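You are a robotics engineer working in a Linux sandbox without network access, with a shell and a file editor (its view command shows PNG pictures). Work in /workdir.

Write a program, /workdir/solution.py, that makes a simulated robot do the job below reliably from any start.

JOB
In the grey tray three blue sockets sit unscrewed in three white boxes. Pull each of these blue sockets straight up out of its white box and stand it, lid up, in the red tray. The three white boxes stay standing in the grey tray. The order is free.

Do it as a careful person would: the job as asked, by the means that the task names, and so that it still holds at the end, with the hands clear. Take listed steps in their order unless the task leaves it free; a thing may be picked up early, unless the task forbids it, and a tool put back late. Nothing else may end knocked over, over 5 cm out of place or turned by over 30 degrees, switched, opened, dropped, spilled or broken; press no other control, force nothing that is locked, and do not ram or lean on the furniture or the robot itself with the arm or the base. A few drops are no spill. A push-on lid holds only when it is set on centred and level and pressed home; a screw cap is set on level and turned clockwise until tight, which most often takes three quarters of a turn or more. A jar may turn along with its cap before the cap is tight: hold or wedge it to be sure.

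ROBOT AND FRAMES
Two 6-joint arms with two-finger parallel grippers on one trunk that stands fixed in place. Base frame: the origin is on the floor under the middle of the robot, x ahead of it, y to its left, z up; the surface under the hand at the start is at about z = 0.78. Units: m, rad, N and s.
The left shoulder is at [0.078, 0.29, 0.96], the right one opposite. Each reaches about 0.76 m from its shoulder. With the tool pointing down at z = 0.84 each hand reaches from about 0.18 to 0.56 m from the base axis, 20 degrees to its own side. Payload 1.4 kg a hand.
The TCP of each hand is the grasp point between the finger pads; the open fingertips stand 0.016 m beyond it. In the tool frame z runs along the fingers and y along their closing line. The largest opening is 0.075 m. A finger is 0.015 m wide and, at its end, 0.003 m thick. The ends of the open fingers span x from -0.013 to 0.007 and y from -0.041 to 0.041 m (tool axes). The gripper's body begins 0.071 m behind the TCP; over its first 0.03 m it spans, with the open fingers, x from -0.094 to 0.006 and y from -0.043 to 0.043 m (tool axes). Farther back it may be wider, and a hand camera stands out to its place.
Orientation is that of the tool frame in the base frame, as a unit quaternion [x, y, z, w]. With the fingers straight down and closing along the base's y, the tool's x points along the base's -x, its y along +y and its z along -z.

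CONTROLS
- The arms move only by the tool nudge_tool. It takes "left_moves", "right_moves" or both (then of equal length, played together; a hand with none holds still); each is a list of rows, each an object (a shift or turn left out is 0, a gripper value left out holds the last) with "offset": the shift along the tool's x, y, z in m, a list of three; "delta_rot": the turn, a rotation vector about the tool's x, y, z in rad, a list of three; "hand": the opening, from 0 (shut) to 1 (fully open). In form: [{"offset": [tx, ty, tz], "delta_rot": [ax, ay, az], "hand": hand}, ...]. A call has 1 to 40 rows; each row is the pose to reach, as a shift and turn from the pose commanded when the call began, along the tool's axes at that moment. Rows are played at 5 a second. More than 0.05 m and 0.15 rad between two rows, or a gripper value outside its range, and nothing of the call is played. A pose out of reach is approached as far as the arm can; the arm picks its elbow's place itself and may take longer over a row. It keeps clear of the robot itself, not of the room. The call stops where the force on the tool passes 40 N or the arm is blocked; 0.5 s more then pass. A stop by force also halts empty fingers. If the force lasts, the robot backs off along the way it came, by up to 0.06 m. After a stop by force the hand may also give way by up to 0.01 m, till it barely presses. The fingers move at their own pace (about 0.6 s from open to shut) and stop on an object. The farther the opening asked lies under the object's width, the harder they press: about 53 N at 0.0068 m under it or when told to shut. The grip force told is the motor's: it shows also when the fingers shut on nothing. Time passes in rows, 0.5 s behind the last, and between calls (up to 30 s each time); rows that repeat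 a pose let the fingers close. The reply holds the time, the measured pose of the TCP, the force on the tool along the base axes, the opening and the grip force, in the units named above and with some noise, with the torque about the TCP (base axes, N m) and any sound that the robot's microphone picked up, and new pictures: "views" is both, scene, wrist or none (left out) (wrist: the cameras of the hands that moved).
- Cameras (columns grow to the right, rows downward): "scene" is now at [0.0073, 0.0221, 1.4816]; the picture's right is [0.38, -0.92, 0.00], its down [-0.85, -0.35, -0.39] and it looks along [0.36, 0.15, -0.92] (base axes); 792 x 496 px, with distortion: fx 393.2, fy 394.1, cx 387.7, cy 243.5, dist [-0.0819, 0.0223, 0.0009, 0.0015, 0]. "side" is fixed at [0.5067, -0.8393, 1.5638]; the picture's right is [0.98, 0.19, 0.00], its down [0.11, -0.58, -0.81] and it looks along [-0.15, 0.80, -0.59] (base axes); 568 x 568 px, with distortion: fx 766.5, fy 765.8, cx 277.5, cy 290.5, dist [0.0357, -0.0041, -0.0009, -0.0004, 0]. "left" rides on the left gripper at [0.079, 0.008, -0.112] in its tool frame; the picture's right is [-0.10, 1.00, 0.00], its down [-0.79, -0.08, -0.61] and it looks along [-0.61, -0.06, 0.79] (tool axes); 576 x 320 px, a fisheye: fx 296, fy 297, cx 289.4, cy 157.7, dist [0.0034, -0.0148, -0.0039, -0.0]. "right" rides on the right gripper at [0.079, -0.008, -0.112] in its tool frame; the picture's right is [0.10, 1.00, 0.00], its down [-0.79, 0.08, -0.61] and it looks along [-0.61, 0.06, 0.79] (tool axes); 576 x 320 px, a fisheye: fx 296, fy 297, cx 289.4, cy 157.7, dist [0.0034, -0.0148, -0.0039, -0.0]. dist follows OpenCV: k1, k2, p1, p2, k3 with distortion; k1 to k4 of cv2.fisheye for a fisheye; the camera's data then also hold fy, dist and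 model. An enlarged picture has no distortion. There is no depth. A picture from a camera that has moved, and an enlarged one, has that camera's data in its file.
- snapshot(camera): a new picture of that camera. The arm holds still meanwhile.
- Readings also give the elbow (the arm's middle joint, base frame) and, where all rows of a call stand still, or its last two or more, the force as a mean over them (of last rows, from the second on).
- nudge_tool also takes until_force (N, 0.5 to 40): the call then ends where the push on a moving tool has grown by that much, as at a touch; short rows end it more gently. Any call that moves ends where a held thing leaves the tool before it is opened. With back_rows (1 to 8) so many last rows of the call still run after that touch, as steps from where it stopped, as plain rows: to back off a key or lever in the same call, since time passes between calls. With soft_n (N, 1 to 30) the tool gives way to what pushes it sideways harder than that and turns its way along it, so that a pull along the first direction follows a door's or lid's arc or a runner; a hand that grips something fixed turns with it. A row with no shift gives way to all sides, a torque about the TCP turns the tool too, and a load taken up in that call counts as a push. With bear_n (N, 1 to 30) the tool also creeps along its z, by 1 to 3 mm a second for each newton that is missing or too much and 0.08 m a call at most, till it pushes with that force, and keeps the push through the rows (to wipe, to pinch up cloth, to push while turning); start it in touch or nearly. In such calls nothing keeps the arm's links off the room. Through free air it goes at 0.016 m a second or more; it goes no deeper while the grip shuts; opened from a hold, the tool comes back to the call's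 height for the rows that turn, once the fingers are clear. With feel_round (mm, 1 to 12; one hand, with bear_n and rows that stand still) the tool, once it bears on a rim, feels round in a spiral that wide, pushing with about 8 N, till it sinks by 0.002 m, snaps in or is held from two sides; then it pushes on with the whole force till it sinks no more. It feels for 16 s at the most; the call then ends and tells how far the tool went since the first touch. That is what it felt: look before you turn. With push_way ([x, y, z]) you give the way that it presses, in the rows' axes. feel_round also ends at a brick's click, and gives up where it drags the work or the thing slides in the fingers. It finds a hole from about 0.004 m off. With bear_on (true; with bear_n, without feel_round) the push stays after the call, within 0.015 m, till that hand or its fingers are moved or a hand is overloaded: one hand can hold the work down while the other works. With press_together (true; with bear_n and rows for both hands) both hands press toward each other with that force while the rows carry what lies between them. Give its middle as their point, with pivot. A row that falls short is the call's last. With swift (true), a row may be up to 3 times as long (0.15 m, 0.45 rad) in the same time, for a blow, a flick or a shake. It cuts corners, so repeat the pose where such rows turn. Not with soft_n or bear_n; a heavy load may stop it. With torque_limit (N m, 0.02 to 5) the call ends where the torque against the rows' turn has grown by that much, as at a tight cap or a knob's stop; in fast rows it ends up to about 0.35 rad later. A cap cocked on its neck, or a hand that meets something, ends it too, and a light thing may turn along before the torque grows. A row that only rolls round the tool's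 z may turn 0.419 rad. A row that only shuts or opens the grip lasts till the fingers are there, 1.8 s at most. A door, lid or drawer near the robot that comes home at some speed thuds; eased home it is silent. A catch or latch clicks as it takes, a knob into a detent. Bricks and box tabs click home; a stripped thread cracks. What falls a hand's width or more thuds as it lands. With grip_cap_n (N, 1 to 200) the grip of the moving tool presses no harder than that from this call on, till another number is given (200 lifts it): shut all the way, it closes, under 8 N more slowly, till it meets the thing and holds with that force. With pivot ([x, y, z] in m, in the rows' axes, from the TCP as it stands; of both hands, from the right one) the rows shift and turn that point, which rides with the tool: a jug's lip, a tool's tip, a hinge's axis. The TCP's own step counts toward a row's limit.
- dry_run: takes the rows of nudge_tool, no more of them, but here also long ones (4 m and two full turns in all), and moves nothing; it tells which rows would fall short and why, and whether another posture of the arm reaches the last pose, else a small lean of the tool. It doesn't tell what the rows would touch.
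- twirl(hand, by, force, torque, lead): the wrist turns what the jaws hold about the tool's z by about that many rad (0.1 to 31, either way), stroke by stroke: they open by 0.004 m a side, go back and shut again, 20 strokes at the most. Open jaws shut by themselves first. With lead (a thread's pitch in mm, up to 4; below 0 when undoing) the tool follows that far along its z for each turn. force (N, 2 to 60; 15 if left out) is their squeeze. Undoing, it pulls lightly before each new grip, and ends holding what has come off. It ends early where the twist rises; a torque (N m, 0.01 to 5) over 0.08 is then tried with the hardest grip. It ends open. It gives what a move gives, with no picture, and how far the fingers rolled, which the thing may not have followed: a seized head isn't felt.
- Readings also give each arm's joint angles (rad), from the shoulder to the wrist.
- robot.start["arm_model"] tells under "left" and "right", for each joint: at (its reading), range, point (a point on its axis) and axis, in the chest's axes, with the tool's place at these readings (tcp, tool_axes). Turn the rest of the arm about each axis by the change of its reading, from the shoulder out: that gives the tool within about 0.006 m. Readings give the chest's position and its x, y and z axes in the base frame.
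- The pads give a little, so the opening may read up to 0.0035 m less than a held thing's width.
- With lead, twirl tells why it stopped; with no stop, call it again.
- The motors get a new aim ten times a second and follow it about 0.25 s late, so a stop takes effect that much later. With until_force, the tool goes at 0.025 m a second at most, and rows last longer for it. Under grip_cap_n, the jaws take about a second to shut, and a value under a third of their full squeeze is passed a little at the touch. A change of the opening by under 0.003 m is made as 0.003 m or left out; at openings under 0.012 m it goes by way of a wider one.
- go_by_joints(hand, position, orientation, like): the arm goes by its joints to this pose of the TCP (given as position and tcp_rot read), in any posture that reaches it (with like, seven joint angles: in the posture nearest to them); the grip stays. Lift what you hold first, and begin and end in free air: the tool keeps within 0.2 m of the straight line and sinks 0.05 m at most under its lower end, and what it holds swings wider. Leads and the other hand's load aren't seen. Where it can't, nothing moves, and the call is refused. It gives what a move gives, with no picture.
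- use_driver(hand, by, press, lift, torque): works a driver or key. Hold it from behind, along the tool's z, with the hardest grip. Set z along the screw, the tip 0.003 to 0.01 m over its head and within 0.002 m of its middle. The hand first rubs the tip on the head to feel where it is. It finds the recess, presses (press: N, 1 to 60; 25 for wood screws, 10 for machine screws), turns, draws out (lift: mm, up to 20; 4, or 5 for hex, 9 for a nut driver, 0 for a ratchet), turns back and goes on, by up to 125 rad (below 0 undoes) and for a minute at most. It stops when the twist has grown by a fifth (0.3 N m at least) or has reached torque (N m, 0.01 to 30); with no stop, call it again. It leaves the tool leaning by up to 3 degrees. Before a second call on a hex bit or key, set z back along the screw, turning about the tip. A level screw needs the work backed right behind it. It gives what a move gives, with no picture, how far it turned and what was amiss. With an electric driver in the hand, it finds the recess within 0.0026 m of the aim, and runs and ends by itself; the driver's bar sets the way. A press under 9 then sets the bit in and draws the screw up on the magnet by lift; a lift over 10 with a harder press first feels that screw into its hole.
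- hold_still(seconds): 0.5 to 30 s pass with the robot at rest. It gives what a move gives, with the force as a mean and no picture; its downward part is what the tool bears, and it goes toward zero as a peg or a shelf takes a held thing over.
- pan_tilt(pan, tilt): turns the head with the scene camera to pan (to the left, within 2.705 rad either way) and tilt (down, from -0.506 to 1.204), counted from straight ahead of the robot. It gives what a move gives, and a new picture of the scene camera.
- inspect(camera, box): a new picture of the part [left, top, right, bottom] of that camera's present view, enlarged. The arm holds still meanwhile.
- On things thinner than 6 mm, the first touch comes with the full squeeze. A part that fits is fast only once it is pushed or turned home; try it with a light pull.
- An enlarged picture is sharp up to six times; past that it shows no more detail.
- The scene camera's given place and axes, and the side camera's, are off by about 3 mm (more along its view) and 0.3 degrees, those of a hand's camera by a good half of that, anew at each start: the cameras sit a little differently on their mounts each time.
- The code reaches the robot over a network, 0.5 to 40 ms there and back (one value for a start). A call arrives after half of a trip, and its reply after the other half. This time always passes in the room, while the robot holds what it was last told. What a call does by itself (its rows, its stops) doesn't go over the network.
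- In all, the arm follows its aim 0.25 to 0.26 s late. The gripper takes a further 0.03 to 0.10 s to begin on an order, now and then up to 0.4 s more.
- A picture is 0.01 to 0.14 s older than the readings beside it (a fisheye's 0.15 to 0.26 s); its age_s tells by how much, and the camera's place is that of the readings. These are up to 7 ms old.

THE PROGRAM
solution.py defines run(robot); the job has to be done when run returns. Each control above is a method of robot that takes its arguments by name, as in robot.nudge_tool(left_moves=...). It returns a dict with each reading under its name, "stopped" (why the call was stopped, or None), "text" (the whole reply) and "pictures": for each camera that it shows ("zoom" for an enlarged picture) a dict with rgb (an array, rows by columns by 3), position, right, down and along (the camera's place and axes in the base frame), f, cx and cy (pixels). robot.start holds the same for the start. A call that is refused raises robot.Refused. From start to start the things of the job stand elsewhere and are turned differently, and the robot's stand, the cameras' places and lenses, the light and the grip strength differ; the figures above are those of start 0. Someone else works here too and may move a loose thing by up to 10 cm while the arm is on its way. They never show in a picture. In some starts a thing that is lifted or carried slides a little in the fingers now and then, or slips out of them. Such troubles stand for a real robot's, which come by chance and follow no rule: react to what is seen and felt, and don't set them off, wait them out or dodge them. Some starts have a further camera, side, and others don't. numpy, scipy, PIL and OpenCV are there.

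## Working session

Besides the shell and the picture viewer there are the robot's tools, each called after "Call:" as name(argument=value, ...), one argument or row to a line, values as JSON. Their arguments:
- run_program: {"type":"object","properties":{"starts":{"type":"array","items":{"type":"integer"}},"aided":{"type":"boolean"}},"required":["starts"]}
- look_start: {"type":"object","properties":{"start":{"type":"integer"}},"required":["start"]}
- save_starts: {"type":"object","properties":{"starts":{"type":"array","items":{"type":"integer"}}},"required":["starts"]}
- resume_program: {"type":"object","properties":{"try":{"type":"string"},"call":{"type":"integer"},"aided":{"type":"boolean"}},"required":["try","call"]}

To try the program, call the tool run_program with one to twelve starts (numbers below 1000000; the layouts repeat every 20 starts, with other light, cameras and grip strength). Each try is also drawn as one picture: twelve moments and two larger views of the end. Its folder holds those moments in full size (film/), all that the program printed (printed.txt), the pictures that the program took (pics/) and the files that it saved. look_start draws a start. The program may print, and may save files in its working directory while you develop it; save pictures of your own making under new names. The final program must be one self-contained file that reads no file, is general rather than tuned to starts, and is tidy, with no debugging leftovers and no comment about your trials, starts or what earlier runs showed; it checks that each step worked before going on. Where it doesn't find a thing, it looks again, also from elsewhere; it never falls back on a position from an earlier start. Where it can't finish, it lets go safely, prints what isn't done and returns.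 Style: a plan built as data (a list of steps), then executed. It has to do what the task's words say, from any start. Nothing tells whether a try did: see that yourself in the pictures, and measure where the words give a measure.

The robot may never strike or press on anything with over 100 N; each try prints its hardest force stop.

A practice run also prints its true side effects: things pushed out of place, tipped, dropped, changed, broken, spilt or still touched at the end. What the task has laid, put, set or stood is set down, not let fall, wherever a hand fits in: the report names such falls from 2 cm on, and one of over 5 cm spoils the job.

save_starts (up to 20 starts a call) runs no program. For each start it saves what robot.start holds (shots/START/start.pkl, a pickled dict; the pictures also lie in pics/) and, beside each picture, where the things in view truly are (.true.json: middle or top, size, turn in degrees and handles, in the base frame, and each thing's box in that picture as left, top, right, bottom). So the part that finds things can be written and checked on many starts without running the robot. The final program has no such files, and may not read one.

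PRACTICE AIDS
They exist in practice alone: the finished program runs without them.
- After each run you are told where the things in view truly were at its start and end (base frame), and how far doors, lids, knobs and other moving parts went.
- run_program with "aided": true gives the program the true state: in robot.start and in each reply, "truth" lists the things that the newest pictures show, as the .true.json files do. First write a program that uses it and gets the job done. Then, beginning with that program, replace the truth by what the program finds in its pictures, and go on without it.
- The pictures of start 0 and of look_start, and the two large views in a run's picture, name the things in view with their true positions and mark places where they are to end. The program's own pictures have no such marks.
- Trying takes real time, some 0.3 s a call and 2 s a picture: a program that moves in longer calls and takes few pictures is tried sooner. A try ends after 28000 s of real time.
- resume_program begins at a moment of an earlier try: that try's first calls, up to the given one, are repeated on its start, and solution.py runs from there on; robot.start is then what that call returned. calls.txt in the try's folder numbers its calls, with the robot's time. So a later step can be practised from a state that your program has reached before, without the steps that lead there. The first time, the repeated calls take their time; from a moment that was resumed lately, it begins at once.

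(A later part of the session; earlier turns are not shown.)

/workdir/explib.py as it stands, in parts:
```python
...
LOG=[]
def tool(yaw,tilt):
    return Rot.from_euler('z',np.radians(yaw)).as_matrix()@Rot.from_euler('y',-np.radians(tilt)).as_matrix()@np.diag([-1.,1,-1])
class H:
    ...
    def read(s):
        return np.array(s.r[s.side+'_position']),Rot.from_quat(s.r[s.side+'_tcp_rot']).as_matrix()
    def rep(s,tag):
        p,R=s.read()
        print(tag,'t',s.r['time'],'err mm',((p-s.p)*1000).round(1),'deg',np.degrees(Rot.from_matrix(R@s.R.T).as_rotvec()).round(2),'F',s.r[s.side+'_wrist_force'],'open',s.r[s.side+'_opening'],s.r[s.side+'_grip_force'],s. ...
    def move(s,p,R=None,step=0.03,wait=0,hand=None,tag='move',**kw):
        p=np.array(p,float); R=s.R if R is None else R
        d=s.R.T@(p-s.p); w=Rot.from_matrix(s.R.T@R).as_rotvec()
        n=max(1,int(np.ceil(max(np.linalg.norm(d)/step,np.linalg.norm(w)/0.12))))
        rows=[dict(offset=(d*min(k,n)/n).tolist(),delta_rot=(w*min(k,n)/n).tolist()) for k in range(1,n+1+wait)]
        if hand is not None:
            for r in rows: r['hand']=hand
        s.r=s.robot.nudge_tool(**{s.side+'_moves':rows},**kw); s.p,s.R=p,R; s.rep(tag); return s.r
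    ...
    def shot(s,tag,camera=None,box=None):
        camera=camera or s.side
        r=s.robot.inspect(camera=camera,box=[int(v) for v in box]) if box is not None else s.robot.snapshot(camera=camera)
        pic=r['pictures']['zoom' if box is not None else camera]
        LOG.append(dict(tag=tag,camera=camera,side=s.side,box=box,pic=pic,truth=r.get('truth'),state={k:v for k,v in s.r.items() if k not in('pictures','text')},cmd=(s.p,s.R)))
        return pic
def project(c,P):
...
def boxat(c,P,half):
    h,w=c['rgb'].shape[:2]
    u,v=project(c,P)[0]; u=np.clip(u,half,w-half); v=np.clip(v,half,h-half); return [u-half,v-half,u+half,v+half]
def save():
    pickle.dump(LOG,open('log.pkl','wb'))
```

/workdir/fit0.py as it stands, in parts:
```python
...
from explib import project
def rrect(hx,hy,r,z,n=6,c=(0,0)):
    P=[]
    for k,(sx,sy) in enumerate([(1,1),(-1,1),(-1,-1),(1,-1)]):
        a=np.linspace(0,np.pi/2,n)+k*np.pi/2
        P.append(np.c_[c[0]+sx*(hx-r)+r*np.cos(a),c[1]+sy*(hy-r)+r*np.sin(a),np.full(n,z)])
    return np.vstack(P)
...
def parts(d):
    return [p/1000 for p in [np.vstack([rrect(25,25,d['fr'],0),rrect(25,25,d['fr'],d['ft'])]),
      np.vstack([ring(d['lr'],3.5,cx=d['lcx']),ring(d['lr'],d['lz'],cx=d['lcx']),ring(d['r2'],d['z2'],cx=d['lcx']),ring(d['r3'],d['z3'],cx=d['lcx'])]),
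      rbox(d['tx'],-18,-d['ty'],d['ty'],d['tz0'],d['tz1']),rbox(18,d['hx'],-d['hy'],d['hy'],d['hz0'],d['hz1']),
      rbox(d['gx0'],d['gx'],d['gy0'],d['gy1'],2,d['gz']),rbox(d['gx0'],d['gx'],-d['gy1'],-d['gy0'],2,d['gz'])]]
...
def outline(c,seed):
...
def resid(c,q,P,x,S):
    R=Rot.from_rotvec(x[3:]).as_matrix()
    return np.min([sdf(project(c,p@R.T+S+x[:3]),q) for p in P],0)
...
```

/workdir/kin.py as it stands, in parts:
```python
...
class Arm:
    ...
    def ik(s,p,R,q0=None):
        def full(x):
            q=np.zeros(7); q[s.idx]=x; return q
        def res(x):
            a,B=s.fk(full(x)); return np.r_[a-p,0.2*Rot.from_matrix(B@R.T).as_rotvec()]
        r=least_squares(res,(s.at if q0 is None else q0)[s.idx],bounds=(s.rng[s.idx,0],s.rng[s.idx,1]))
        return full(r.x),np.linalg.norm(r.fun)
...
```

View /workdir/pics/a.png

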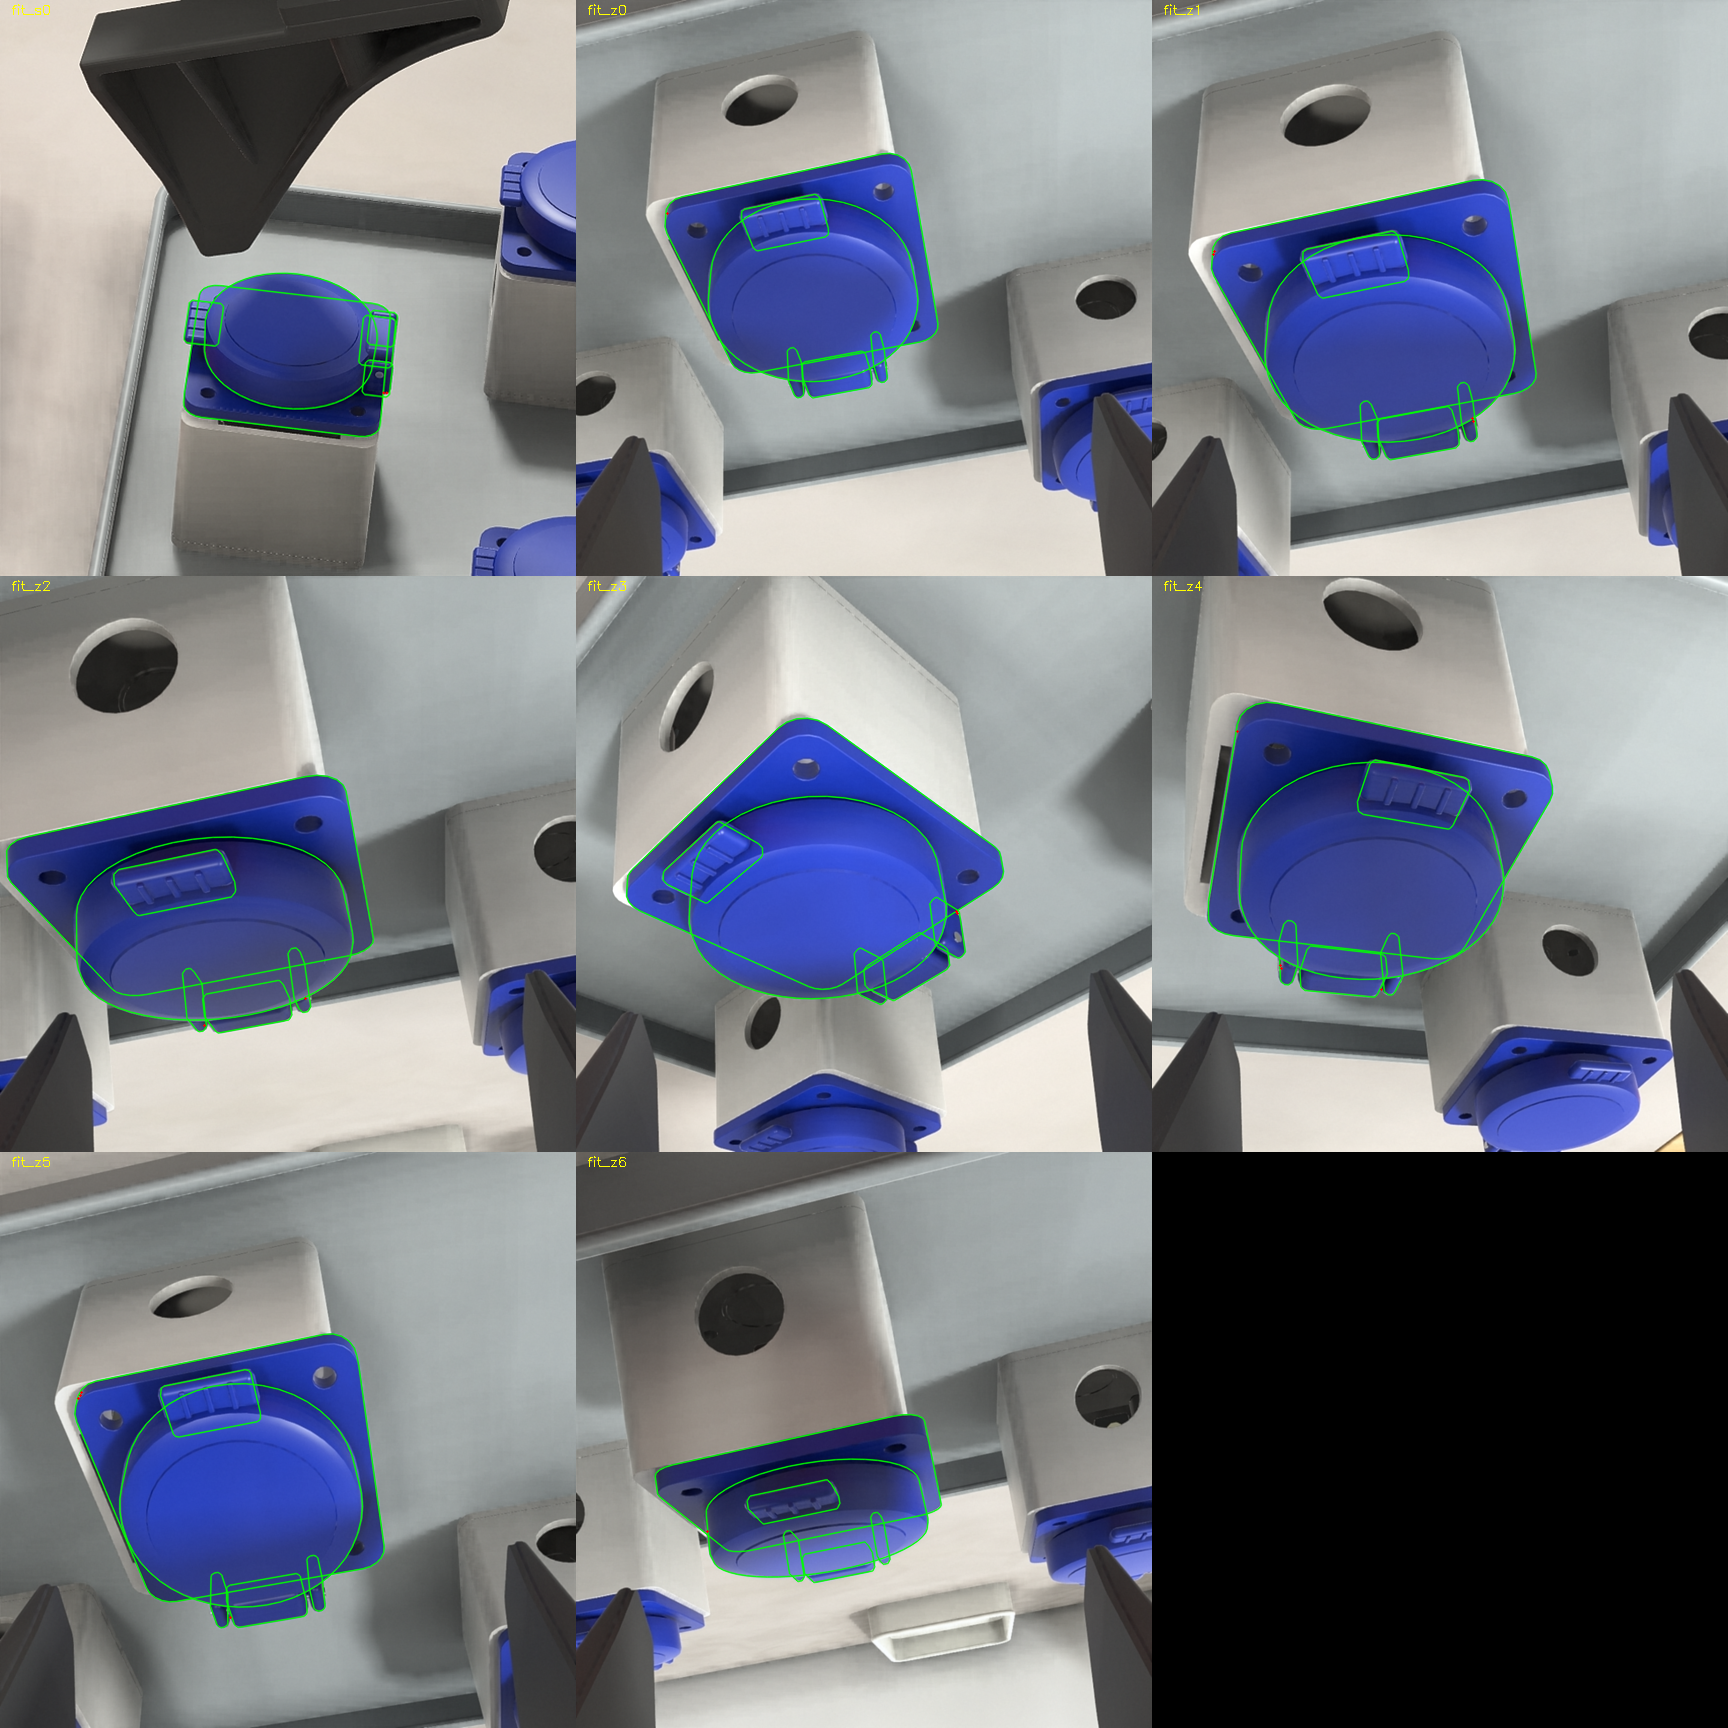

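```bash
cd /workdir; cat > fit1.py <<'E'
from fit0 import *
D1={'ft': 3.3, 'fr': 5.0, 'lr': 21.66, 'lz': 12.84, 'r2': 22.06, 'z2': 11.48, 'r3': 17.0, 'z3': 12.8, 'tx': -26.82, 'ty': 7.52, 'tz0': 9.01, 'tz1': 11.9, 'hx': 26.31, 'hy': 7.56, 'hz0': 8.57, 'hz1': 13.6, 'gx': 26.57, 'gy0': 9.01, 'gy1': 11.29, 'gz': 12.52, 'gx0': 19.67, 'lcx': -0.01}
P1=parts(D1)
if __name__=='__main__':
    L=pickle.load(open('runs/003_start0/log.pkl','rb'))
    S=np.array([0.488,0.044,0.825])
    for e in L:
        if e['tag'] in('step','stepfull'):
            c=e['pic']; q=outline(c,project(c,S+[0,-0.01,0.012])[0]); x=np.zeros(6)
            for sc in(20,4,1): x=least_squares(lambda x:resid(c,q,P1,x,S),x,loss='cauchy',f_scale=sc,x_scale=[.001]*3+[.02]*3).x
            r=resid(c,q,P1,x,S); print(e['tag'],len(q),(x[:3]*1000).round(1),np.degrees(x[3:]).round(1),np.median(abs(r)).round(2),e['state']['left_joint angles'])
E
python3 fit1.py
cat > exp.py <<'E'
def run(robot):
    L,Rr=H(robot,'left'),H(robot,'right')
    rng=np.random.default_rng(0); data=[]
    Rr.move([0.25,-0.3,0.98])
    for base,R in (([0.55,0.05,0.92],tool(0,38)),([0.35,0.05,0.90],tool(0,22))):
        base=np.array(base); L.move(base,R,wait=2)
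        for k in range(70):
            s=rng.choice([0.002,0.005,0.012]); w=int(rng.choice([0,3]))
            p=base+0.8*(L.p-base)+rng.normal(size=3)*s
            Q=Rot.from_rotvec(0.7*Rot.from_matrix(L.R@R.T).as_rotvec()+rng.normal(size=3)*s*2).as_matrix()@R
            L.move(p,Q,wait=w); data.append((L.p,L.R,w,{k:v for k,v in L.r.items() if k.startswith('left')}))
    pickle.dump((data,{k:v for k,v in robot.start.items() if k!='pictures'}),open('fr.pkl','wb'))
E
cat explib.py exp.py > solution.py
```

```text
stepfull 95 [  3.  -12.8   5.7] [-3.2 -2.   5.4] 0.18 [0.588, 0.651, 0.0, 1.337, 0.689, 1.857, 0.522]
step 331 [  2.7 -12.5   6.4] [-3.5 -2.2  5.2] 0.09 [0.588, 0.651, 0.0, 1.337, 0.689, 1.857, 0.522]
stepfull 89 [  2.8 -13.    5.5] [-3.3 -2.3  5.3] 0.19 [0.586, 0.667, 0.0, 1.311, 0.703, 1.857, 0.52]
step 338 [  2.7 -12.7   6.3] [-3.5 -2.2  5.2] 0.08 [0.586, 0.667, 0.0, 1.311, 0.703, 1.857, 0.52]
stepfull 90 [  2.7 -13.5   5.7] [-3.2 -2.2  5.2] 0.19 [0.588, 0.667, 0.0, 1.311, 0.705, 1.857, 0.522]
step 339 [  2.6 -13.2   6.4] [-3.5 -2.2  5.2] 0.08 [0.588, 0.667, 0.0, 1.311, 0.705, 1.857, 0.522]
stepfull 98 [  3.3 -12.6   6. ] [-2.7 -1.8  5.4] 0.17 [0.585, 0.667, 0.0, 1.321, 0.703, 1.857, 0.52]
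step 330 [  3.2 -12.4   6.5] [-3.5 -2.3  5.2] 0.09 [0.585, 0.667, 0.0, 1.321, 0.703, 1.857, 0.52]
stepfull 98 [  3.6 -12.3   6.1] [-2.9 -2.   5.4] 0.2 [0.581, 0.667, 0.0, 1.328, 0.7, 1.857, 0.518]
step 330 [  3.3 -12.1   6.8] [-3.4 -2.3  5.2] 0.09 [0.581, 0.667, 0.0, 1.328, 0.7, 1.857, 0.518]
stepfull 98 [  3.2 -12.9   6. ] [-3.  -2.   5.3] 0.17 [0.583, 0.667, 0.0, 1.328, 0.7, 1.857, 0.518]
step 332 [  2.9 -12.6   6.8] [-3.4 -2.3  5.1] 0.08 [0.583, 0.667, 0.0, 1.328, 0.7, 1.857, 0.518]
stepfull 98 [  2.7 -13.    6. ] [-2.8 -1.8  5.1] 0.17 [0.583, 0.667, 0.0, 1.328, 0.7, 1.857, 0.518]
step 333 [  2.6 -12.8   6.6] [-3.4 -2.3  5.1] 0.09 [0.583, 0.667, 0.0, 1.328, 0.7, 1.857, 0.518]
stepfull 99 [  2.8 -13.3   5.8] [-2.9 -2.   5.1] 0.18 [0.583, 0.667, 0.0, 1.33, 0.693, 1.857, 0.518]
step 336 [  2.7 -13.1   6.4] [-3.5 -2.3  5.1] 0.09 [0.583, 0.667, 0.0, 1.33, 0.693, 1.857, 0.518]
stepfull 99 [  2.8 -13.3   5.9] [-2.9 -1.8  5.1] 0.18 [0.583, 0.667, 0.0, 1.33, 0.693, 1.857, 0.518]
step 335 [  2.6 -13.1   6.5] [-3.5 -2.3  5.1] 0.08 [0.583, 0.667, 0.0, 1.33, 0.693, 1.857, 0.518]
stepfull 102 [  2.  -13.1   5.6] [-3.4 -2.   5. ] 0.2 [0.583, 0.674, 0.0, 1.377, 0.627, 1.857, 0.52]
step 338 [  1.7 -12.8   6.1] [-3.5 -2.3  5.1] 0.07 [0.583, 0.674, 0.0, 1.377, 0.627, 1.857, 0.52]
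```

Call:
run_program(
  starts=[0,1],
)

```text
start 0: the program ran to its end; ended at 159 s after 143 calls; force stops 0; side effects: none; picture: runs/004_start0/film.png
truly, at the start (base frame, m): lidded socket middle [0.489, 0.044, 0.819], turned -90.0 degrees; red reject tray top [0.345, 0.067, 0.783], turned 93.0 degrees; lidded socket middle [0.566, -0.037, 0.819], turned -90.0 degrees; lidded socket middle [0.566, 0.117, 0.819], turned -90.0 degrees; red reject tray middle [0.345, 0.067, 0.795], turned 93.0 degrees; socket lid middle [0.487, 0.044, 0.836], turned to -0.0 degrees (shut 0.0, open 115.0); socket box middle [0.488, 0.04, 0.804], turned -90.0 degrees; socket lid middle [0.564, 0.117, 0.836], turned to -0.0 degrees (shut 0.0, open 115.0); socket box middle [0.565, 0.115, 0.804], turned -90.0 degrees; grey parts tray middle [0.53, 0.04, 0.787], turned -90.0 degrees; socket lid middle [0.564, -0.037, 0.836], turned to -0.0 degrees (shut 0.0, open 115.0); socket box middle [0.565, -0.035, 0.804], turned -90.0 degrees; cross-head screwdriver middle [0.62, 0.384, 0.792], turned -96.0 degrees
truly, at the end (base frame, m): lidded socket middle [0.489, 0.044, 0.819], turned -90.0 degrees; red reject tray top [0.345, 0.067, 0.783], turned 93.0 degrees; lidded socket middle [0.566, -0.037, 0.819], turned -90.0 degrees; lidded socket middle [0.566, 0.117, 0.819], turned -90.0 degrees; red reject tray middle [0.345, 0.067, 0.795], turned 93.0 degrees; socket lid middle [0.487, 0.044, 0.836], turned to -0.0 degrees (shut 0.0, open 115.0); socket box middle [0.488, 0.04, 0.804], turned -90.0 degrees; grey parts tray middle [0.53, 0.04, 0.787], turned -90.0 degrees; socket lid middle [0.564, -0.037, 0.836], turned to -0.0 degrees (shut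 0.0, open 115.0); socket lid middle [0.564, 0.117, 0.836], turned to -0.0 degrees (shut 0.0, open 115.0); socket box middle [0.565, -0.035, 0.804], turned -90.0 degrees; socket box middle [0.565, 0.115, 0.804], turned -90.0 degrees; parts scale tare button middle [0.589, -0.37, 0.799], slid to -0.0 (shut 0.0, open 0.002); cross-head screwdriver middle [0.62, 0.384, 0.792], turned -96.0 degrees
truly, parts that move: socket lid turns from 0 (shut) to 115 (open) degrees: -0 at the start, -0 to -0 on the way, -0 at the end; socket lid turns from 0 (shut) to 115 (open) degrees: -0 at the start, -0 to -0 on the way, -0 at the end; socket lid turns from 0 (shut) to 115 (open) degrees: -0 at the start, -0 to -0 on the way, -0 at the end; parts scale tare button slides from 0 (shut) to 2 (open) mm: -0 at the start, -0 to -0 on the way, -0 at the end; gasket carton right flap turns from -90 (shut) to 0 (open) degrees: 0 at the start, 0 to 0 on the way, 0 at the end; gasket carton front flap turns from -90 (shut) to 8 (open) degrees: 8 at the start, 8 to 8 on the way, 8 at the end
4.6, 5.2, -1.1] open 0.075 0.1 None []
move t 135.7 err mm [-1.5 -0.2  1.1] deg [-0.09 -0.33  0.02] F [-3.9, 2.7, -2.3] open 0.075 0.2 None []
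move t 136.5 err mm [-0.2 -3.1 -2.8] deg [-0.13  0.27 -0.14] F [3.1, -2.1, -0.2] open 0.075 0.1 None []
move t 137.2 err mm [-1.   0.9 -2.2] deg [0.11 0.29 0.  ] F [-0.8, 0.8, -0.8] open 0.075 0.1 None []
move t 138.6 err mm [-0.4  0.2  1.8] deg [-0.28 -0.45 -0.11] F [-3.7, 3.0, -0.9] open 0.075 0.0 None []
move t 139.3 err mm [ 2.  -0.9  3.6] deg [-0.64 -0.59 -0.28] F [1.0, -1.4, 2.5] open 0.075 0.0 None []
move t 140.6 err mm [-2.  -0.4  1. ] deg [-0.29 -0.05 -0.39] F [-3.2, 2.7, -1.2] open 0.075 0.1 None []
move t 141.4 err mm [-2.1 -0.9  0.6] deg [-0.51  0.08 -0.25] F [-3.0, 1.2, -1.2] open 0.075 0.2 None []
move t 142.7 err mm [-2.6  0.8  0.7] deg [ 0.21 -0.25 -0.02] F [-2.6, 2.2, 0.5] open 0.075 0.0 None []
move t 144.0 err mm [-0.9  0.5  0.5] deg [0.29 0.12 0.42] F [-0.7, 0.1, -0.7] open 0.075 0.0 None []
move t 145.4 err mm [-0.4  0.7 -4.4] deg [ 0.39  0.82 -0.14] F [3.1, -2.7, 0.2] open 0.075 0.1 None []
move t 146.7 err mm [ 1.5 -0.9 -2.1] deg [ 0.11  0.11 -0.25] F [3.2, -2.5, 0.3] open 0.075 0.0 None []
move t 147.4 err mm [ 0.2 -1.4 -2.2] deg [0.19 0.07 0.38] F [3.3, -4.1, 0.4] open 0.075 0.1 None []
move t 148.8 err mm [ 0.4  2.6 -4.8] deg [ 0.57  0.13 -0.15] F [1.4, 0.2, -1.3] open 0.075 0.1 None []
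move t 149.5 err mm [-2.8 -1.   2.7] deg [-0.52 -0.14  0.02] F [-3.4, 4.2, -0.2] open 0.075 0.1 None []
move t 150.8 err mm [-2.6  0.5 -1.5] deg [0.11 0.12 0.2 ] F [-1.8, 1.7, 1.0] open 0.075 0.1 None []
move t 151.6 err mm [-0.2 -1.3 -3. ] deg [0.68 0.16 0.22] F [3.6, -3.5, 0.3] open 0.075 0.0 None []
move t 152.3 err mm [ 1.3  0.  -1.9] deg [0.13 0.47 0.17] F [3.4, -2.7, 0.1] open 0.075 0.2 None []
move t 153.0 err mm [-0.6  2.4  1.1] deg [-0.03 -0.21 -0.11] F [-4.5, 4.0, -0.4] open 0.075 0.0 None []
move t 154.4 err mm [-1.   1.2  1.1] deg [-0.14 -0.03 -0.07] F [-1.0, 1.5, 0.3] open 0.075 0.1 None []
move t 155.7 err mm [-2.  -1.5  0.5] deg [-0.1  -0.08  0.04] F [-0.3, -0.6, -0.4] open 0.075 0.0 None []
move t 157.0 err mm [1.6 0.  5. ] deg [-0.7  -0.18 -0.01] F [1.0, 1.0, 1.6] open 0.075 0.1 None []
move t 157.8 err mm [ 0.5  1.3 -3.2] deg [ 0.66  0.03 -0.29] F [1.6, -1.2, -1.1] open 0.075 0.1 None []
move t 158.5 err mm [ 1.7 -1.1 -1.5] deg [0.01 0.19 0.08] F [4.7, -5.5, -0.3] open 0.075 0.0 None []
move t 159.3 err mm [-0.7  0.9  2.4] deg [-0.46  0.18 -0.16] F [-2.4, 4.4, -0.5] open 0.075 0.1 None []

start 1: the program ran to its end; ended at 157 s after 143 calls; force stops 0; side effects: none; picture: runs/004_start1/film.png
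truly, at the start (base frame, m): lidded socket middle [0.489, 0.094, 0.819], turned -90.0 degrees; red reject tray top [0.355, 0.173, 0.783], turned 100.0 degrees; lidded socket middle [0.566, 0.013, 0.819], turned -90.0 degrees; lidded socket middle [0.566, 0.167, 0.819], turned -90.0 degrees; red reject tray middle [0.355, 0.173, 0.795], turned 100.0 degrees; socket lid middle [0.487, 0.094, 0.836], turned to -0.0 degrees (shut 0.0, open 115.0); socket box middle [0.488, 0.09, 0.804], turned -90.0 degrees; socket lid middle [0.564, 0.167, 0.836], turned to -0.0 degrees (shut 0.0, open 115.0); socket lid middle [0.564, 0.013, 0.836], turned to -0.0 degrees (shut 0.0, open 115.0); socket box middle [0.565, 0.165, 0.804], turned -90.0 degrees; grey parts tray middle [0.53, 0.09, 0.787], turned -90.0 degrees; socket box middle [0.565, 0.015, 0.804], turned -90.0 degrees; cross-head screwdriver middle [0.62, 0.434, 0.792], turned -96.0 degrees
truly, at the end (base frame, m): lidded socket middle [0.489, 0.094, 0.819], turned -90.0 degrees; red reject tray top [0.355, 0.173, 0.783], turned 100.0 degrees; lidded socket middle [0.566, 0.013, 0.819], turned -90.0 degrees; lidded socket middle [0.566, 0.167, 0.819], turned -90.0 degrees; red reject tray middle [0.355, 0.173, 0.795], turned 100.0 degrees; socket lid middle [0.487, 0.094, 0.836], turned to -0.0 degrees (shut 0.0, open 115.0); socket box middle [0.488, 0.09, 0.804], turned -90.0 degrees; grey parts tray middle [0.53, 0.09, 0.787], turned -90.0 degrees; socket lid middle [0.564, 0.013, 0.836], turned to -0.0 degrees (shut 0.0, open 115.0); socket box middle [0.565, 0.015, 0.804], turned -90.0 degrees; socket lid middle [0.564, 0.167, 0.836], turned to -0.0 degrees (shut 0.0, open 115.0); socket box middle [0.565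, 0.165, 0.804], turned -90.0 degrees; parts scale tare button middle [0.589, -0.32, 0.799], slid to -0.0 (shut 0.0, open 0.002)
truly, parts that move: socket lid turns from 0 (shut) to 115 (open) degrees: -0 at the start, -0 to -0 on the way, -0 at the end; socket lid turns from 0 (shut) to 115 (open) degrees: -0 at the start, -0 to -0 on the way, -0 at the end; socket lid turns from 0 (shut) to 115 (open) degrees: -0 at the start, -0 to -0 on the way, -0 at the end; parts scale tare button slides from 0 (shut) to 2 (open) mm: -0 at the start, -0 to -0 on the way, -0 at the end; gasket carton right flap turns from -90 (shut) to 0 (open) degrees: 0 at the start, 0 to 0 on the way, 0 at the end; gasket carton front flap turns from -90 (shut) to 8 (open) degrees: 8 at the start, 8 to 8 on the way, 8 at the end
 0.0 None []
move t 133.6 err mm [-2.3 -0.2 -0.4] deg [-0.2  -0.22 -0.  ] F [-4.9, 4.0, -2.5] open 0.0749 0.1 None []
move t 134.3 err mm [-0.9 -1.9 -3.4] deg [-0.02  0.38 -0.11] F [3.2, -2.8, 1.3] open 0.0749 0.1 None []
move t 135.0 err mm [-1.   1.5 -2.4] deg [0.11 0.29 0.  ] F [0.1, 1.3, -1.3] open 0.0749 0.0 None []
move t 136.3 err mm [-0.8  0.3  2.6] deg [-0.19 -0.45  0.02] F [-1.9, 2.5, -1.1] open 0.0749 0.0 None []
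move t 137.1 err mm [ 1.4 -0.4  4.6] deg [-0.53 -0.48 -0.25] F [0.3, -0.5, 0.9] open 0.0749 0.1 None []
move t 138.4 err mm [-3.3 -0.3 -0.3] deg [-0.27 -0.05 -0.5 ] F [-3.3, 2.6, -0.1] open 0.0749 0.0 None []
move t 139.1 err mm [-2.2 -2.   0.6] deg [-0.64  0.08 -0.16] F [1.2, -1.8, 0.5] open 0.0749 0.0 None []
move t 140.4 err mm [-3.1 -0.1 -0.6] deg [ 0.19 -0.14  0.09] F [-2.4, 0.7, 0.7] open 0.0749 0.0 None []
move t 141.7 err mm [-1.2 -1.2 -2.7] deg [0.36 0.12 0.08] F [2.0, -2.1, 0.0] open 0.0749 0.2 None []
move t 143.0 err mm [-1.9  1.3 -3.9] deg [ 0.3   0.48 -0.28] F [3.3, -2.1, 0.7] open 0.0749 0.1 None []
move t 144.3 err mm [-0.6  0.  -4.5] deg [ 0.49  0.23 -0.41] F [3.9, -3.1, -0.1] open 0.0749 0.1 None []
move t 145.1 err mm [-1.3 -0.4 -4.1] deg [0.46 0.07 0.2 ] F [1.8, -2.6, 0.0] open 0.0749 0.0 None []
move t 146.4 err mm [-0.8  3.6 -7.1] deg [ 0.66  0.58 -0.02] F [0.4, 0.2, -2.2] open 0.0749 0.1 None []
move t 147.1 err mm [-2.8 -0.1  2.6] deg [-0.54 -0.14  0.13] F [-2.4, 1.4, 2.1] open 0.0749 0.0 None []
move t 148.4 err mm [-2.9 -0.7 -1. ] deg [-0.07  0.01 -0.07] F [-1.9, 0.7, -1.1] open 0.0749 0.0 None []
move t 149.1 err mm [-1.8 -2.  -3.2] deg [ 0.14  0.16 -0.  ] F [3.6, -3.4, 0.1] open 0.0749 0.0 None []
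move t 149.8 err mm [ 0.8  0.9 -2.5] deg [ 0.06  0.47 -0.08] F [6.3, -4.1, 1.0] open 0.0749 0.1 None []
move t 150.5 err mm [0.6 2.7 1.6] deg [-0.16 -0.44 -0.01] F [-1.8, 2.5, 0.3] open 0.0749 0.0 None []
move t 151.9 err mm [-0.3  1.9  2.1] deg [-0.4   0.08  0.12] F [-2.0, 3.4, -0.3] open 0.0749 0.0 None []
move t 153.2 err mm [-2.3 -0.1  1. ] deg [-0.14  0.15  0.27] F [-0.5, -0.9, 0.2] open 0.0749 0.1 None []
move t 154.5 err mm [2.  0.  5.9] deg [-0.58 -0.05  0.01] F [0.0, 1.3, 1.9] open 0.0749 0.1 None []
move t 155.2 err mm [ 0.4  0.5 -2.6] deg [ 0.43  0.5  -0.34] F [4.2, -3.5, -1.0] open 0.0749 0.0 None []
move t 155.9 err mm [ 1.5 -1.2 -1.7] deg [-0.19  0.41 -0.08] F [4.7, -4.6, -1.1] open 0.0749 0.1 None []
move t 156.6 err mm [1.  0.6 2.1] deg [-0.46  0.18 -0.16] F [-3.3, 5.5, -1.5] open 0.0749 0.0 None []
```

```bash
cd /workdir; python3 -c "import matplotlib; print(matplotlib.__version__)"; cat > fr.py <<'E'
import pickle,numpy as np,cv2
from kin import *
img=np.full((2*420,6*300,3),255,np.uint8)
for row,run in enumerate(['004_start0','004_start1']):
    data,st=pickle.load(open(f'runs/{run}/fr.pkl','rb')); A=Arm(st,'left')
    qc=[];qm=[];W=[]
    for p,R,w,r in data:
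        m=np.array(r['left_joint angles']); q,e=A.ik(p,R,m); qc.append(q); qm.append(m); W.append(w)
    qc,qm=np.array(qc),np.array(qm)
    for col,j in enumerate(A.idx):
        ox,oy=col*300+150,row*420+210
        cv2.line(img,(ox-140,oy),(ox+140,oy),(180,180,180)); cv2.line(img,(ox,oy-200),(ox,oy+200),(180,180,180))
        for k in(-20,-10,10,20): cv2.line(img,(ox-140,oy+k*8),(ox+140,oy+k*8),(230,230,230))
        for i in range(1,len(qc)):
            if i==70: continue
            x=(qc[i,j]-qm[i-1,j])*1000; y=(qc[i,j]-qm[i,j])*1000
            cv2.circle(img,(int(ox+np.clip(x*2.5,-145,145)),int(oy-y*8)),3,(0,0,255) if i<70 else (255,0,0),-1 if W[i] else 1)
cv2.imwrite('pics/a.png',img)
E
python3 fr.py
```

```text
Traceback (most recent call last):
  File "<string>", line 1, in <module>
    import matplotlib; print(matplotlib.__version__)
    ^^^^^^^^^^^^^^^^^
ModuleNotFoundError: No module named 'matplotlib'
```

View /workdir/pics/a.png

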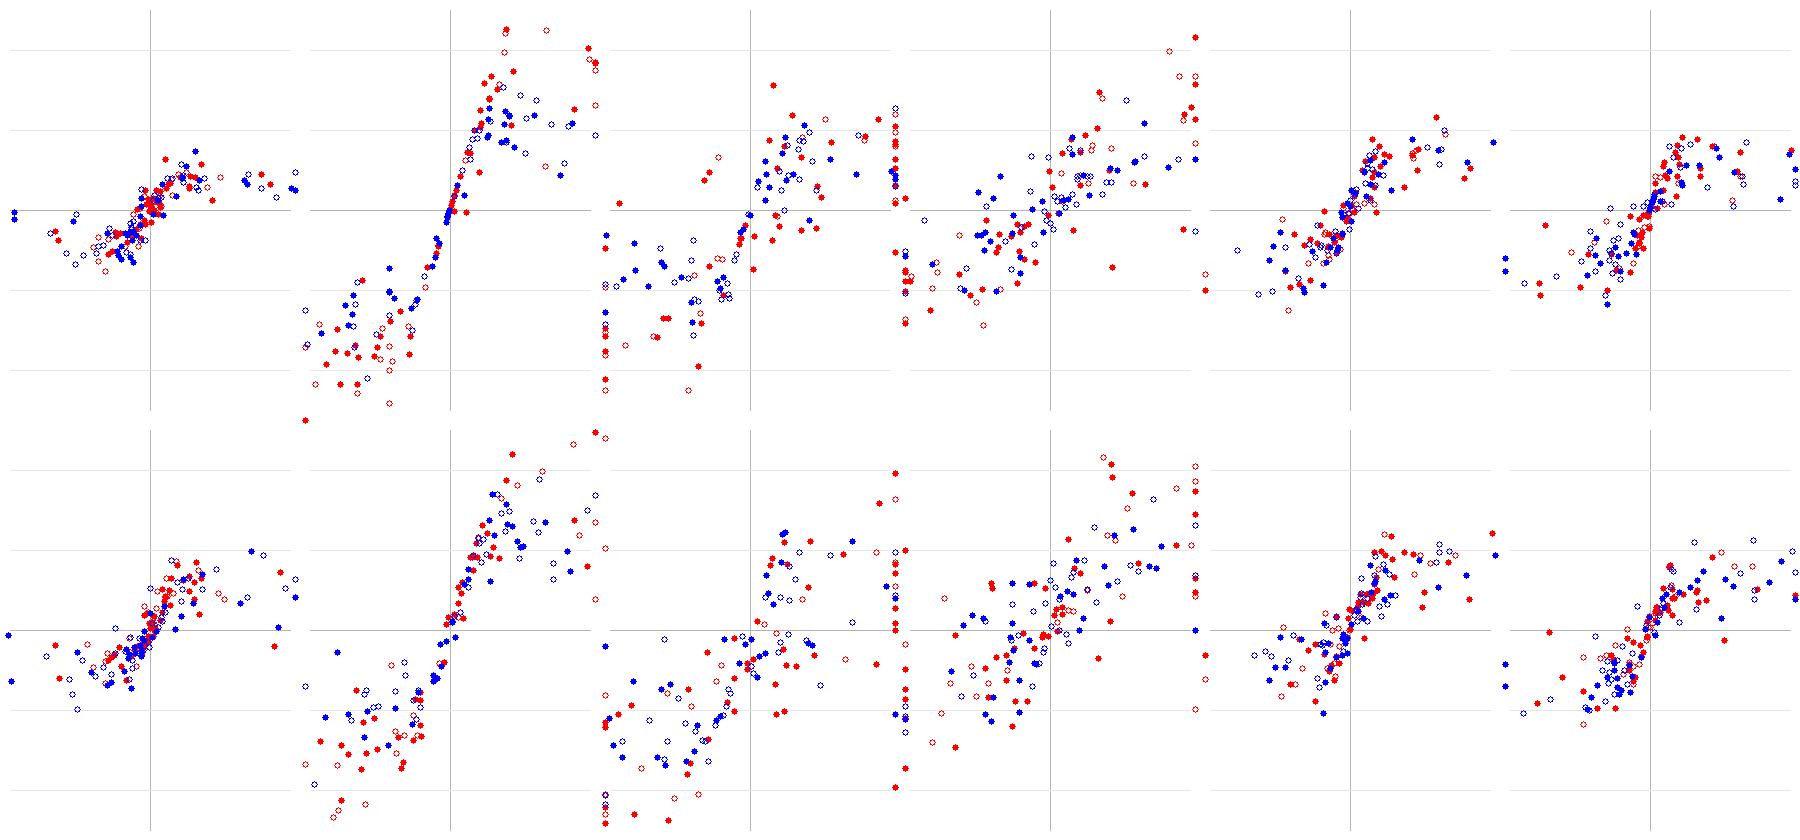

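```bash
cd /workdir; python3 - <<'E'
s=open('fit0.py').read()
a=s.index('def rrect'); b=s.index("if __name__")
t=open('fit1.py').read()
open('explib2.py','w').write('import cv2\nfrom scipy.optimize import least_squares\nfrom scipy.ndimage import map_coordinates\n'+s[a:b]+t[t.index('D1='):t.index('if __name__')]+'''
def see(L,S,tag):
    c=L.shot(tag+'full'); c=L.shot(tag,box=boxat(c,S+[0,0,0.005],100))
    q=outline(c,project(c,S+[0,0,0.011])[0]); x=np.zeros(6)
    for sc in(20,4,1): x=least_squares(lambda x:resid(c,q,P1,x,S),x,loss='cauchy',f_scale=sc,x_scale=[.001]*3+[.02]*3).x
    Q=Rot.from_rotvec(x[3:]).as_matrix(); p,R=L.read()
    print(tag,'fit',len(q),np.median(abs(resid(c,q,P1,x,S))).round(2),'tcp in socket',(Q.T@(p-S-x[:3])*1000).round(1),'rot',np.degrees(x[3:]).round(1))
    return S+x[:3],Q
def servo(L,p,R,n=12,tol=0.0005):
    for k in range(n):
        a,B=L.read(); e=p-a; w=Rot.from_matrix(R@B.T).as_rotvec()
        print('   servo',k,(e*1000).round(1),np.degrees(w).round(2))
        if np.abs(e).max()<tol and np.linalg.norm(w)<0.012: return
        L.move(L.p+e*(1 if k==0 else 0.8),Rot.from_rotvec(w*(1 if k==0 else 0.8)).as_matrix()@L.R,tag=None)
''')
s=open('explib.py').read().replace("        p,R=s.read()\n        print(tag","        p,R=s.read()\n        if tag: print(tag")
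open('explib.py','w').write(s)
E
cat > exp.py <<'E'
def run(robot):
    L,Rr=H(robot,'left'),H(robot,'right')
    side=robot.start['pictures']['side']
    Rr.move([0.25,-0.3,0.98])
    for name,S0,h,tilt,to in (('lid',[0.488,0.044,0.825],0.0045,22,[0.345,0.03]),('flange',[0.565,0.117,0.825],0.001,26,[0.345,0.11])):
        S0=np.array(S0); G=tool(0,tilt); tip=G@np.array([0,0,0.016])
        L.move(S0+[0,0,0.07],G,wait=1)
        S,Q=see(L,S0+[0,-0.01,0.005],name+'a')
        servo(L,S+Q@([0,0,0.02]-tip),Q@G,n=3)
        S,Q=see(L,S,name+'b')
        servo(L,S+Q@([0,0,h]-tip),Q@G)
        S,Q=see(L,S,name+'c')
        servo(L,S+Q@([0,0,h]-tip),Q@G)
        S,Q=see(L,S,name+'d')
        sb=boxat(side,S0+[0,0,0.02],45)
        L.shot(name+'s0',camera='side',box=sb)
        L.move(L.p,hand=0.0,wait=8,grip_cap_n=20); print(L.r['text'])
        L.shot(name+'s1',camera='side',box=sb); see(L,S,name+'e')
        for k in range(3):
            L.move(L.p+Q@[0,0,0.018],step=0.005); L.shot(name+f's{2+k}',camera='side',box=sb); L.shot(name+f'h{k}',box=[190,30,390,230]); print([(t['name'],t['centre'],t.get('tilt'),t.get('now')) for t in LOG[-1]['truth'] if 'socket' in t['name']])
        L.move([*to,0.88],step=0.015); L.shot(name+'s5',camera='side',box=boxat(side,[*to,0.84],55))
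        for k in range(4):
            L.move(L.p+[0,0,-0.03 if k==0 else -0.006],step=0.008); L.shot(name+f's6{k}',camera='side',box=boxat(side,[*to,0.82],55)); print([(t['name'],t['centre'],t.get('tilt'),t.get('now')) for t in LOG[-1]['truth'] if 'socket' in t['name']])
        L.move(L.p,hand=0.8,wait=3); L.move(L.p+[0,0,0.08]); L.move(L.p,hand=1)
    save()
E
cat explib.py explib2.py exp.py > solution.py
```

```text
(no output)
```

Call:
run_program(
  starts=[0],
  aided=true,
)

```text
start 0: the program ran to its end; ended at 85 s after 120 calls; force stops 0; side effects: box was pushed out of place; picture: runs/005_start0/film.png
truly, at the start (base frame, m): lidded socket middle [0.489, 0.044, 0.819], turned -90.0 degrees; red reject tray top [0.345, 0.067, 0.783], turned 93.0 degrees; lidded socket middle [0.566, -0.037, 0.819], turned -90.0 degrees; lidded socket middle [0.566, 0.117, 0.819], turned -90.0 degrees; red reject tray middle [0.345, 0.067, 0.795], turned 93.0 degrees; socket lid middle [0.487, 0.044, 0.836], turned to -0.0 degrees (shut 0.0, open 115.0); socket box middle [0.488, 0.04, 0.804], turned -90.0 degrees; socket lid middle [0.564, 0.117, 0.836], turned to -0.0 degrees (shut 0.0, open 115.0); socket box middle [0.565, 0.115, 0.804], turned -90.0 degrees; grey parts tray middle [0.53, 0.04, 0.787], turned -90.0 degrees; socket lid middle [0.564, -0.037, 0.836], turned to -0.0 degrees (shut 0.0, open 115.0); socket box middle [0.565, -0.035, 0.804], turned -90.0 degrees; cross-head screwdriver middle [0.62, 0.384, 0.792], turned -96.0 degrees
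truly, at the end (base frame, m): lidded socket middle [0.356, 0.042, 0.801], turned -90.0 degrees; red reject tray top [0.345, 0.069, 0.783], turned 92.0 degrees; lidded socket middle [0.566, -0.037, 0.819], turned -90.0 degrees; lidded socket middle [0.36, 0.118, 0.819], turned -92.0 degrees; socket lid middle [0.358, 0.118, 0.836], turned to -0.0 degrees (shut 0.0, open 115.0); socket box middle [0.359, 0.117, 0.804], turned -92.0 degrees; socket lid middle [0.354, 0.042, 0.818], turned to -0.0 degrees (shut 0.0, open 115.0); red reject tray middle [0.345, 0.069, 0.795], turned 92.0 degrees; socket box middle [0.488, 0.04, 0.804], turned -90.0 degrees; grey parts tray middle [0.53, 0.04, 0.787], turned -90.0 degrees; socket lid middle [0.564, -0.037, 0.836], turned to -0.0 degrees (shut 0.0, open 115.0); socket box middle [0.565, -0.035, 0.804], turned -90.0 degrees; cross-head screwdriver middle [0.62, 0.384, 0.792], turned -96.0 degrees; parts scale tare button middle [0.589, -0.37, 0.799], slid to -0.0 (shut 0.0, open 0.002); gasket carton front flap middle [0.728, 0.323, 0.858], turned to 8.0 degrees (shut -90.0, open 8.0); gasket carton right flap middle [0.765, 0.251, 0.855], turned to 0.0 degrees (shut -90.0, open 0.0)
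truly, parts that move: socket lid turns from 0 (shut) to 115 (open) degrees: -0 at the start, -0 to -0 on the way, -0 at the end; socket lid turns from 0 (shut) to 115 (open) degrees: -0 at the start, -0 to -0 on the way, -0 at the end; socket lid turns from 0 (shut) to 115 (open) degrees: -0 at the start, -0 to -0 on the way, -0 at the end; parts scale tare button slides from 0 (shut) to 2 (open) mm: -0 at the start, -0 to -0 on the way, -0 at the end; gasket carton right flap turns from -90 (shut) to 0 (open) degrees: 0 at the start, 0 to 0 on the way, 0 at the end; gasket carton front flap turns from -90 (shut) to 8 (open) degrees: 8 at the start, 8 to 8 on the way, 8 at the end; socket lid turns from 0 (shut) to 115 (open) degrees: -0 at the start, -0 to -0 on the way, -0 at the end; socket lid turns from 0 (shut) to 115 (open) degrees: -0 at the start, -0 to -0 on the way, -0 at the end
 [-0.2  1.3  1.2] deg [ 0.23 -0.12  0.14] F [-0.3, 1.3, 0.4] open 0.0494 16.2 None []
[('lidded socket', [0.356, 0.042, 0.801], 0, None), ('lidded socket', [0.566, -0.037, 0.819], 0, None), ('lidded socket', [0.355, 0.12, 0.827], 2, None), ('socket lid', [0.353, 0.12, 0.844], None, -0.0), ('socket box', [0.353, 0.12, 0.811], 3, None), ('socket lid', [0.354, 0.042, 0.818], None, -0.0), ('socket box', [0.488, 0.04, 0.804], 0, None), ('socket lid', [0.564, -0.037, 0.836], None, -0.0), ('socket box', [0.565, -0.035, 0.804], 0, None)]
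move t 79.7 err mm [0.1 0.3 1.2] deg [ 0.16 -0.24 -0.  ] F [0.3, 1.9, 1.0] open 0.0494 16.3 None []
[('lidded socket', [0.356, 0.042, 0.801], 0, None), ('lidded socket', [0.566, -0.037, 0.819], 0, None), ('lidded socket', [0.355, 0.119, 0.821], 2, None), ('socket lid', [0.354, 0.119, 0.838], None, -0.0), ('socket box', [0.353, 0.119, 0.806], 3, None), ('socket lid', [0.354, 0.042, 0.818], None, -0.0), ('socket box', [0.488, 0.04, 0.804], 0, None), ('socket lid', [0.564, -0.037, 0.836], None, -0.0), ('socket box', [0.565, -0.035, 0.804], 0, None)]
move t 80.9 err mm [ 3.5 -1.3  6.4] deg [-0.44 -0.74  0.09] F [-0.1, 0.8, 3.2] open 0.0494 15.9 None []
[('lidded socket', [0.356, 0.042, 0.801], 0, None), ('lidded socket', [0.566, -0.037, 0.819], 0, None), ('lidded socket', [0.359, 0.117, 0.821], 1, None), ('socket lid', [0.357, 0.117, 0.837], None, -0.0), ('socket box', [0.357, 0.117, 0.805], 2, None), ('socket lid', [0.354, 0.042, 0.818], None, -0.0), ('socket box', [0.488, 0.04, 0.804], 0, None), ('socket lid', [0.564, -0.037, 0.836], None, -0.0), ('socket box', [0.565, -0.035, 0.804], 0, None)]
move t 81.7 err mm [ 5.8 -2.8 11.3] deg [-0.8  -1.47  0.24] F [-1.5, 0.1, 5.6] open 0.0494 16.4 None []
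[('lidded socket', [0.356, 0.042, 0.801], 0, None), ('lidded socket', [0.566, -0.037, 0.819], 0, None), ('lidded socket', [0.361, 0.115, 0.82], 1, None), ('socket lid', [0.36, 0.115, 0.836], None, -0.0), ('socket box', [0.36, 0.115, 0.804], 0, None), ('socket lid', [0.354, 0.042, 0.818], None, -0.0), ('socket box', [0.488, 0.04, 0.804], 0, None), ('socket lid', [0.564, -0.037, 0.836], None, -0.0), ('socket box', [0.565, -0.035, 0.804], 0, None)]
move t 83.3 err mm [1.7 0.1 2.5] deg [-0.11 -0.61  0.17] F [-1.6, 1.0, 0.9] open 0.0604 0.1 None []
move t 84.4 err mm [-1.6  2.4 -6.3] deg [0.68 0.48 0.13] F [2.1, -0.2, -2.4] open 0.0604 0.0 None []
move t 85.4 err mm [-1.7  2.4 -6.2] deg [0.67 0.73 0.12] F [1.4, 0.8, -1.6] open 0.075 0.1 None []
```

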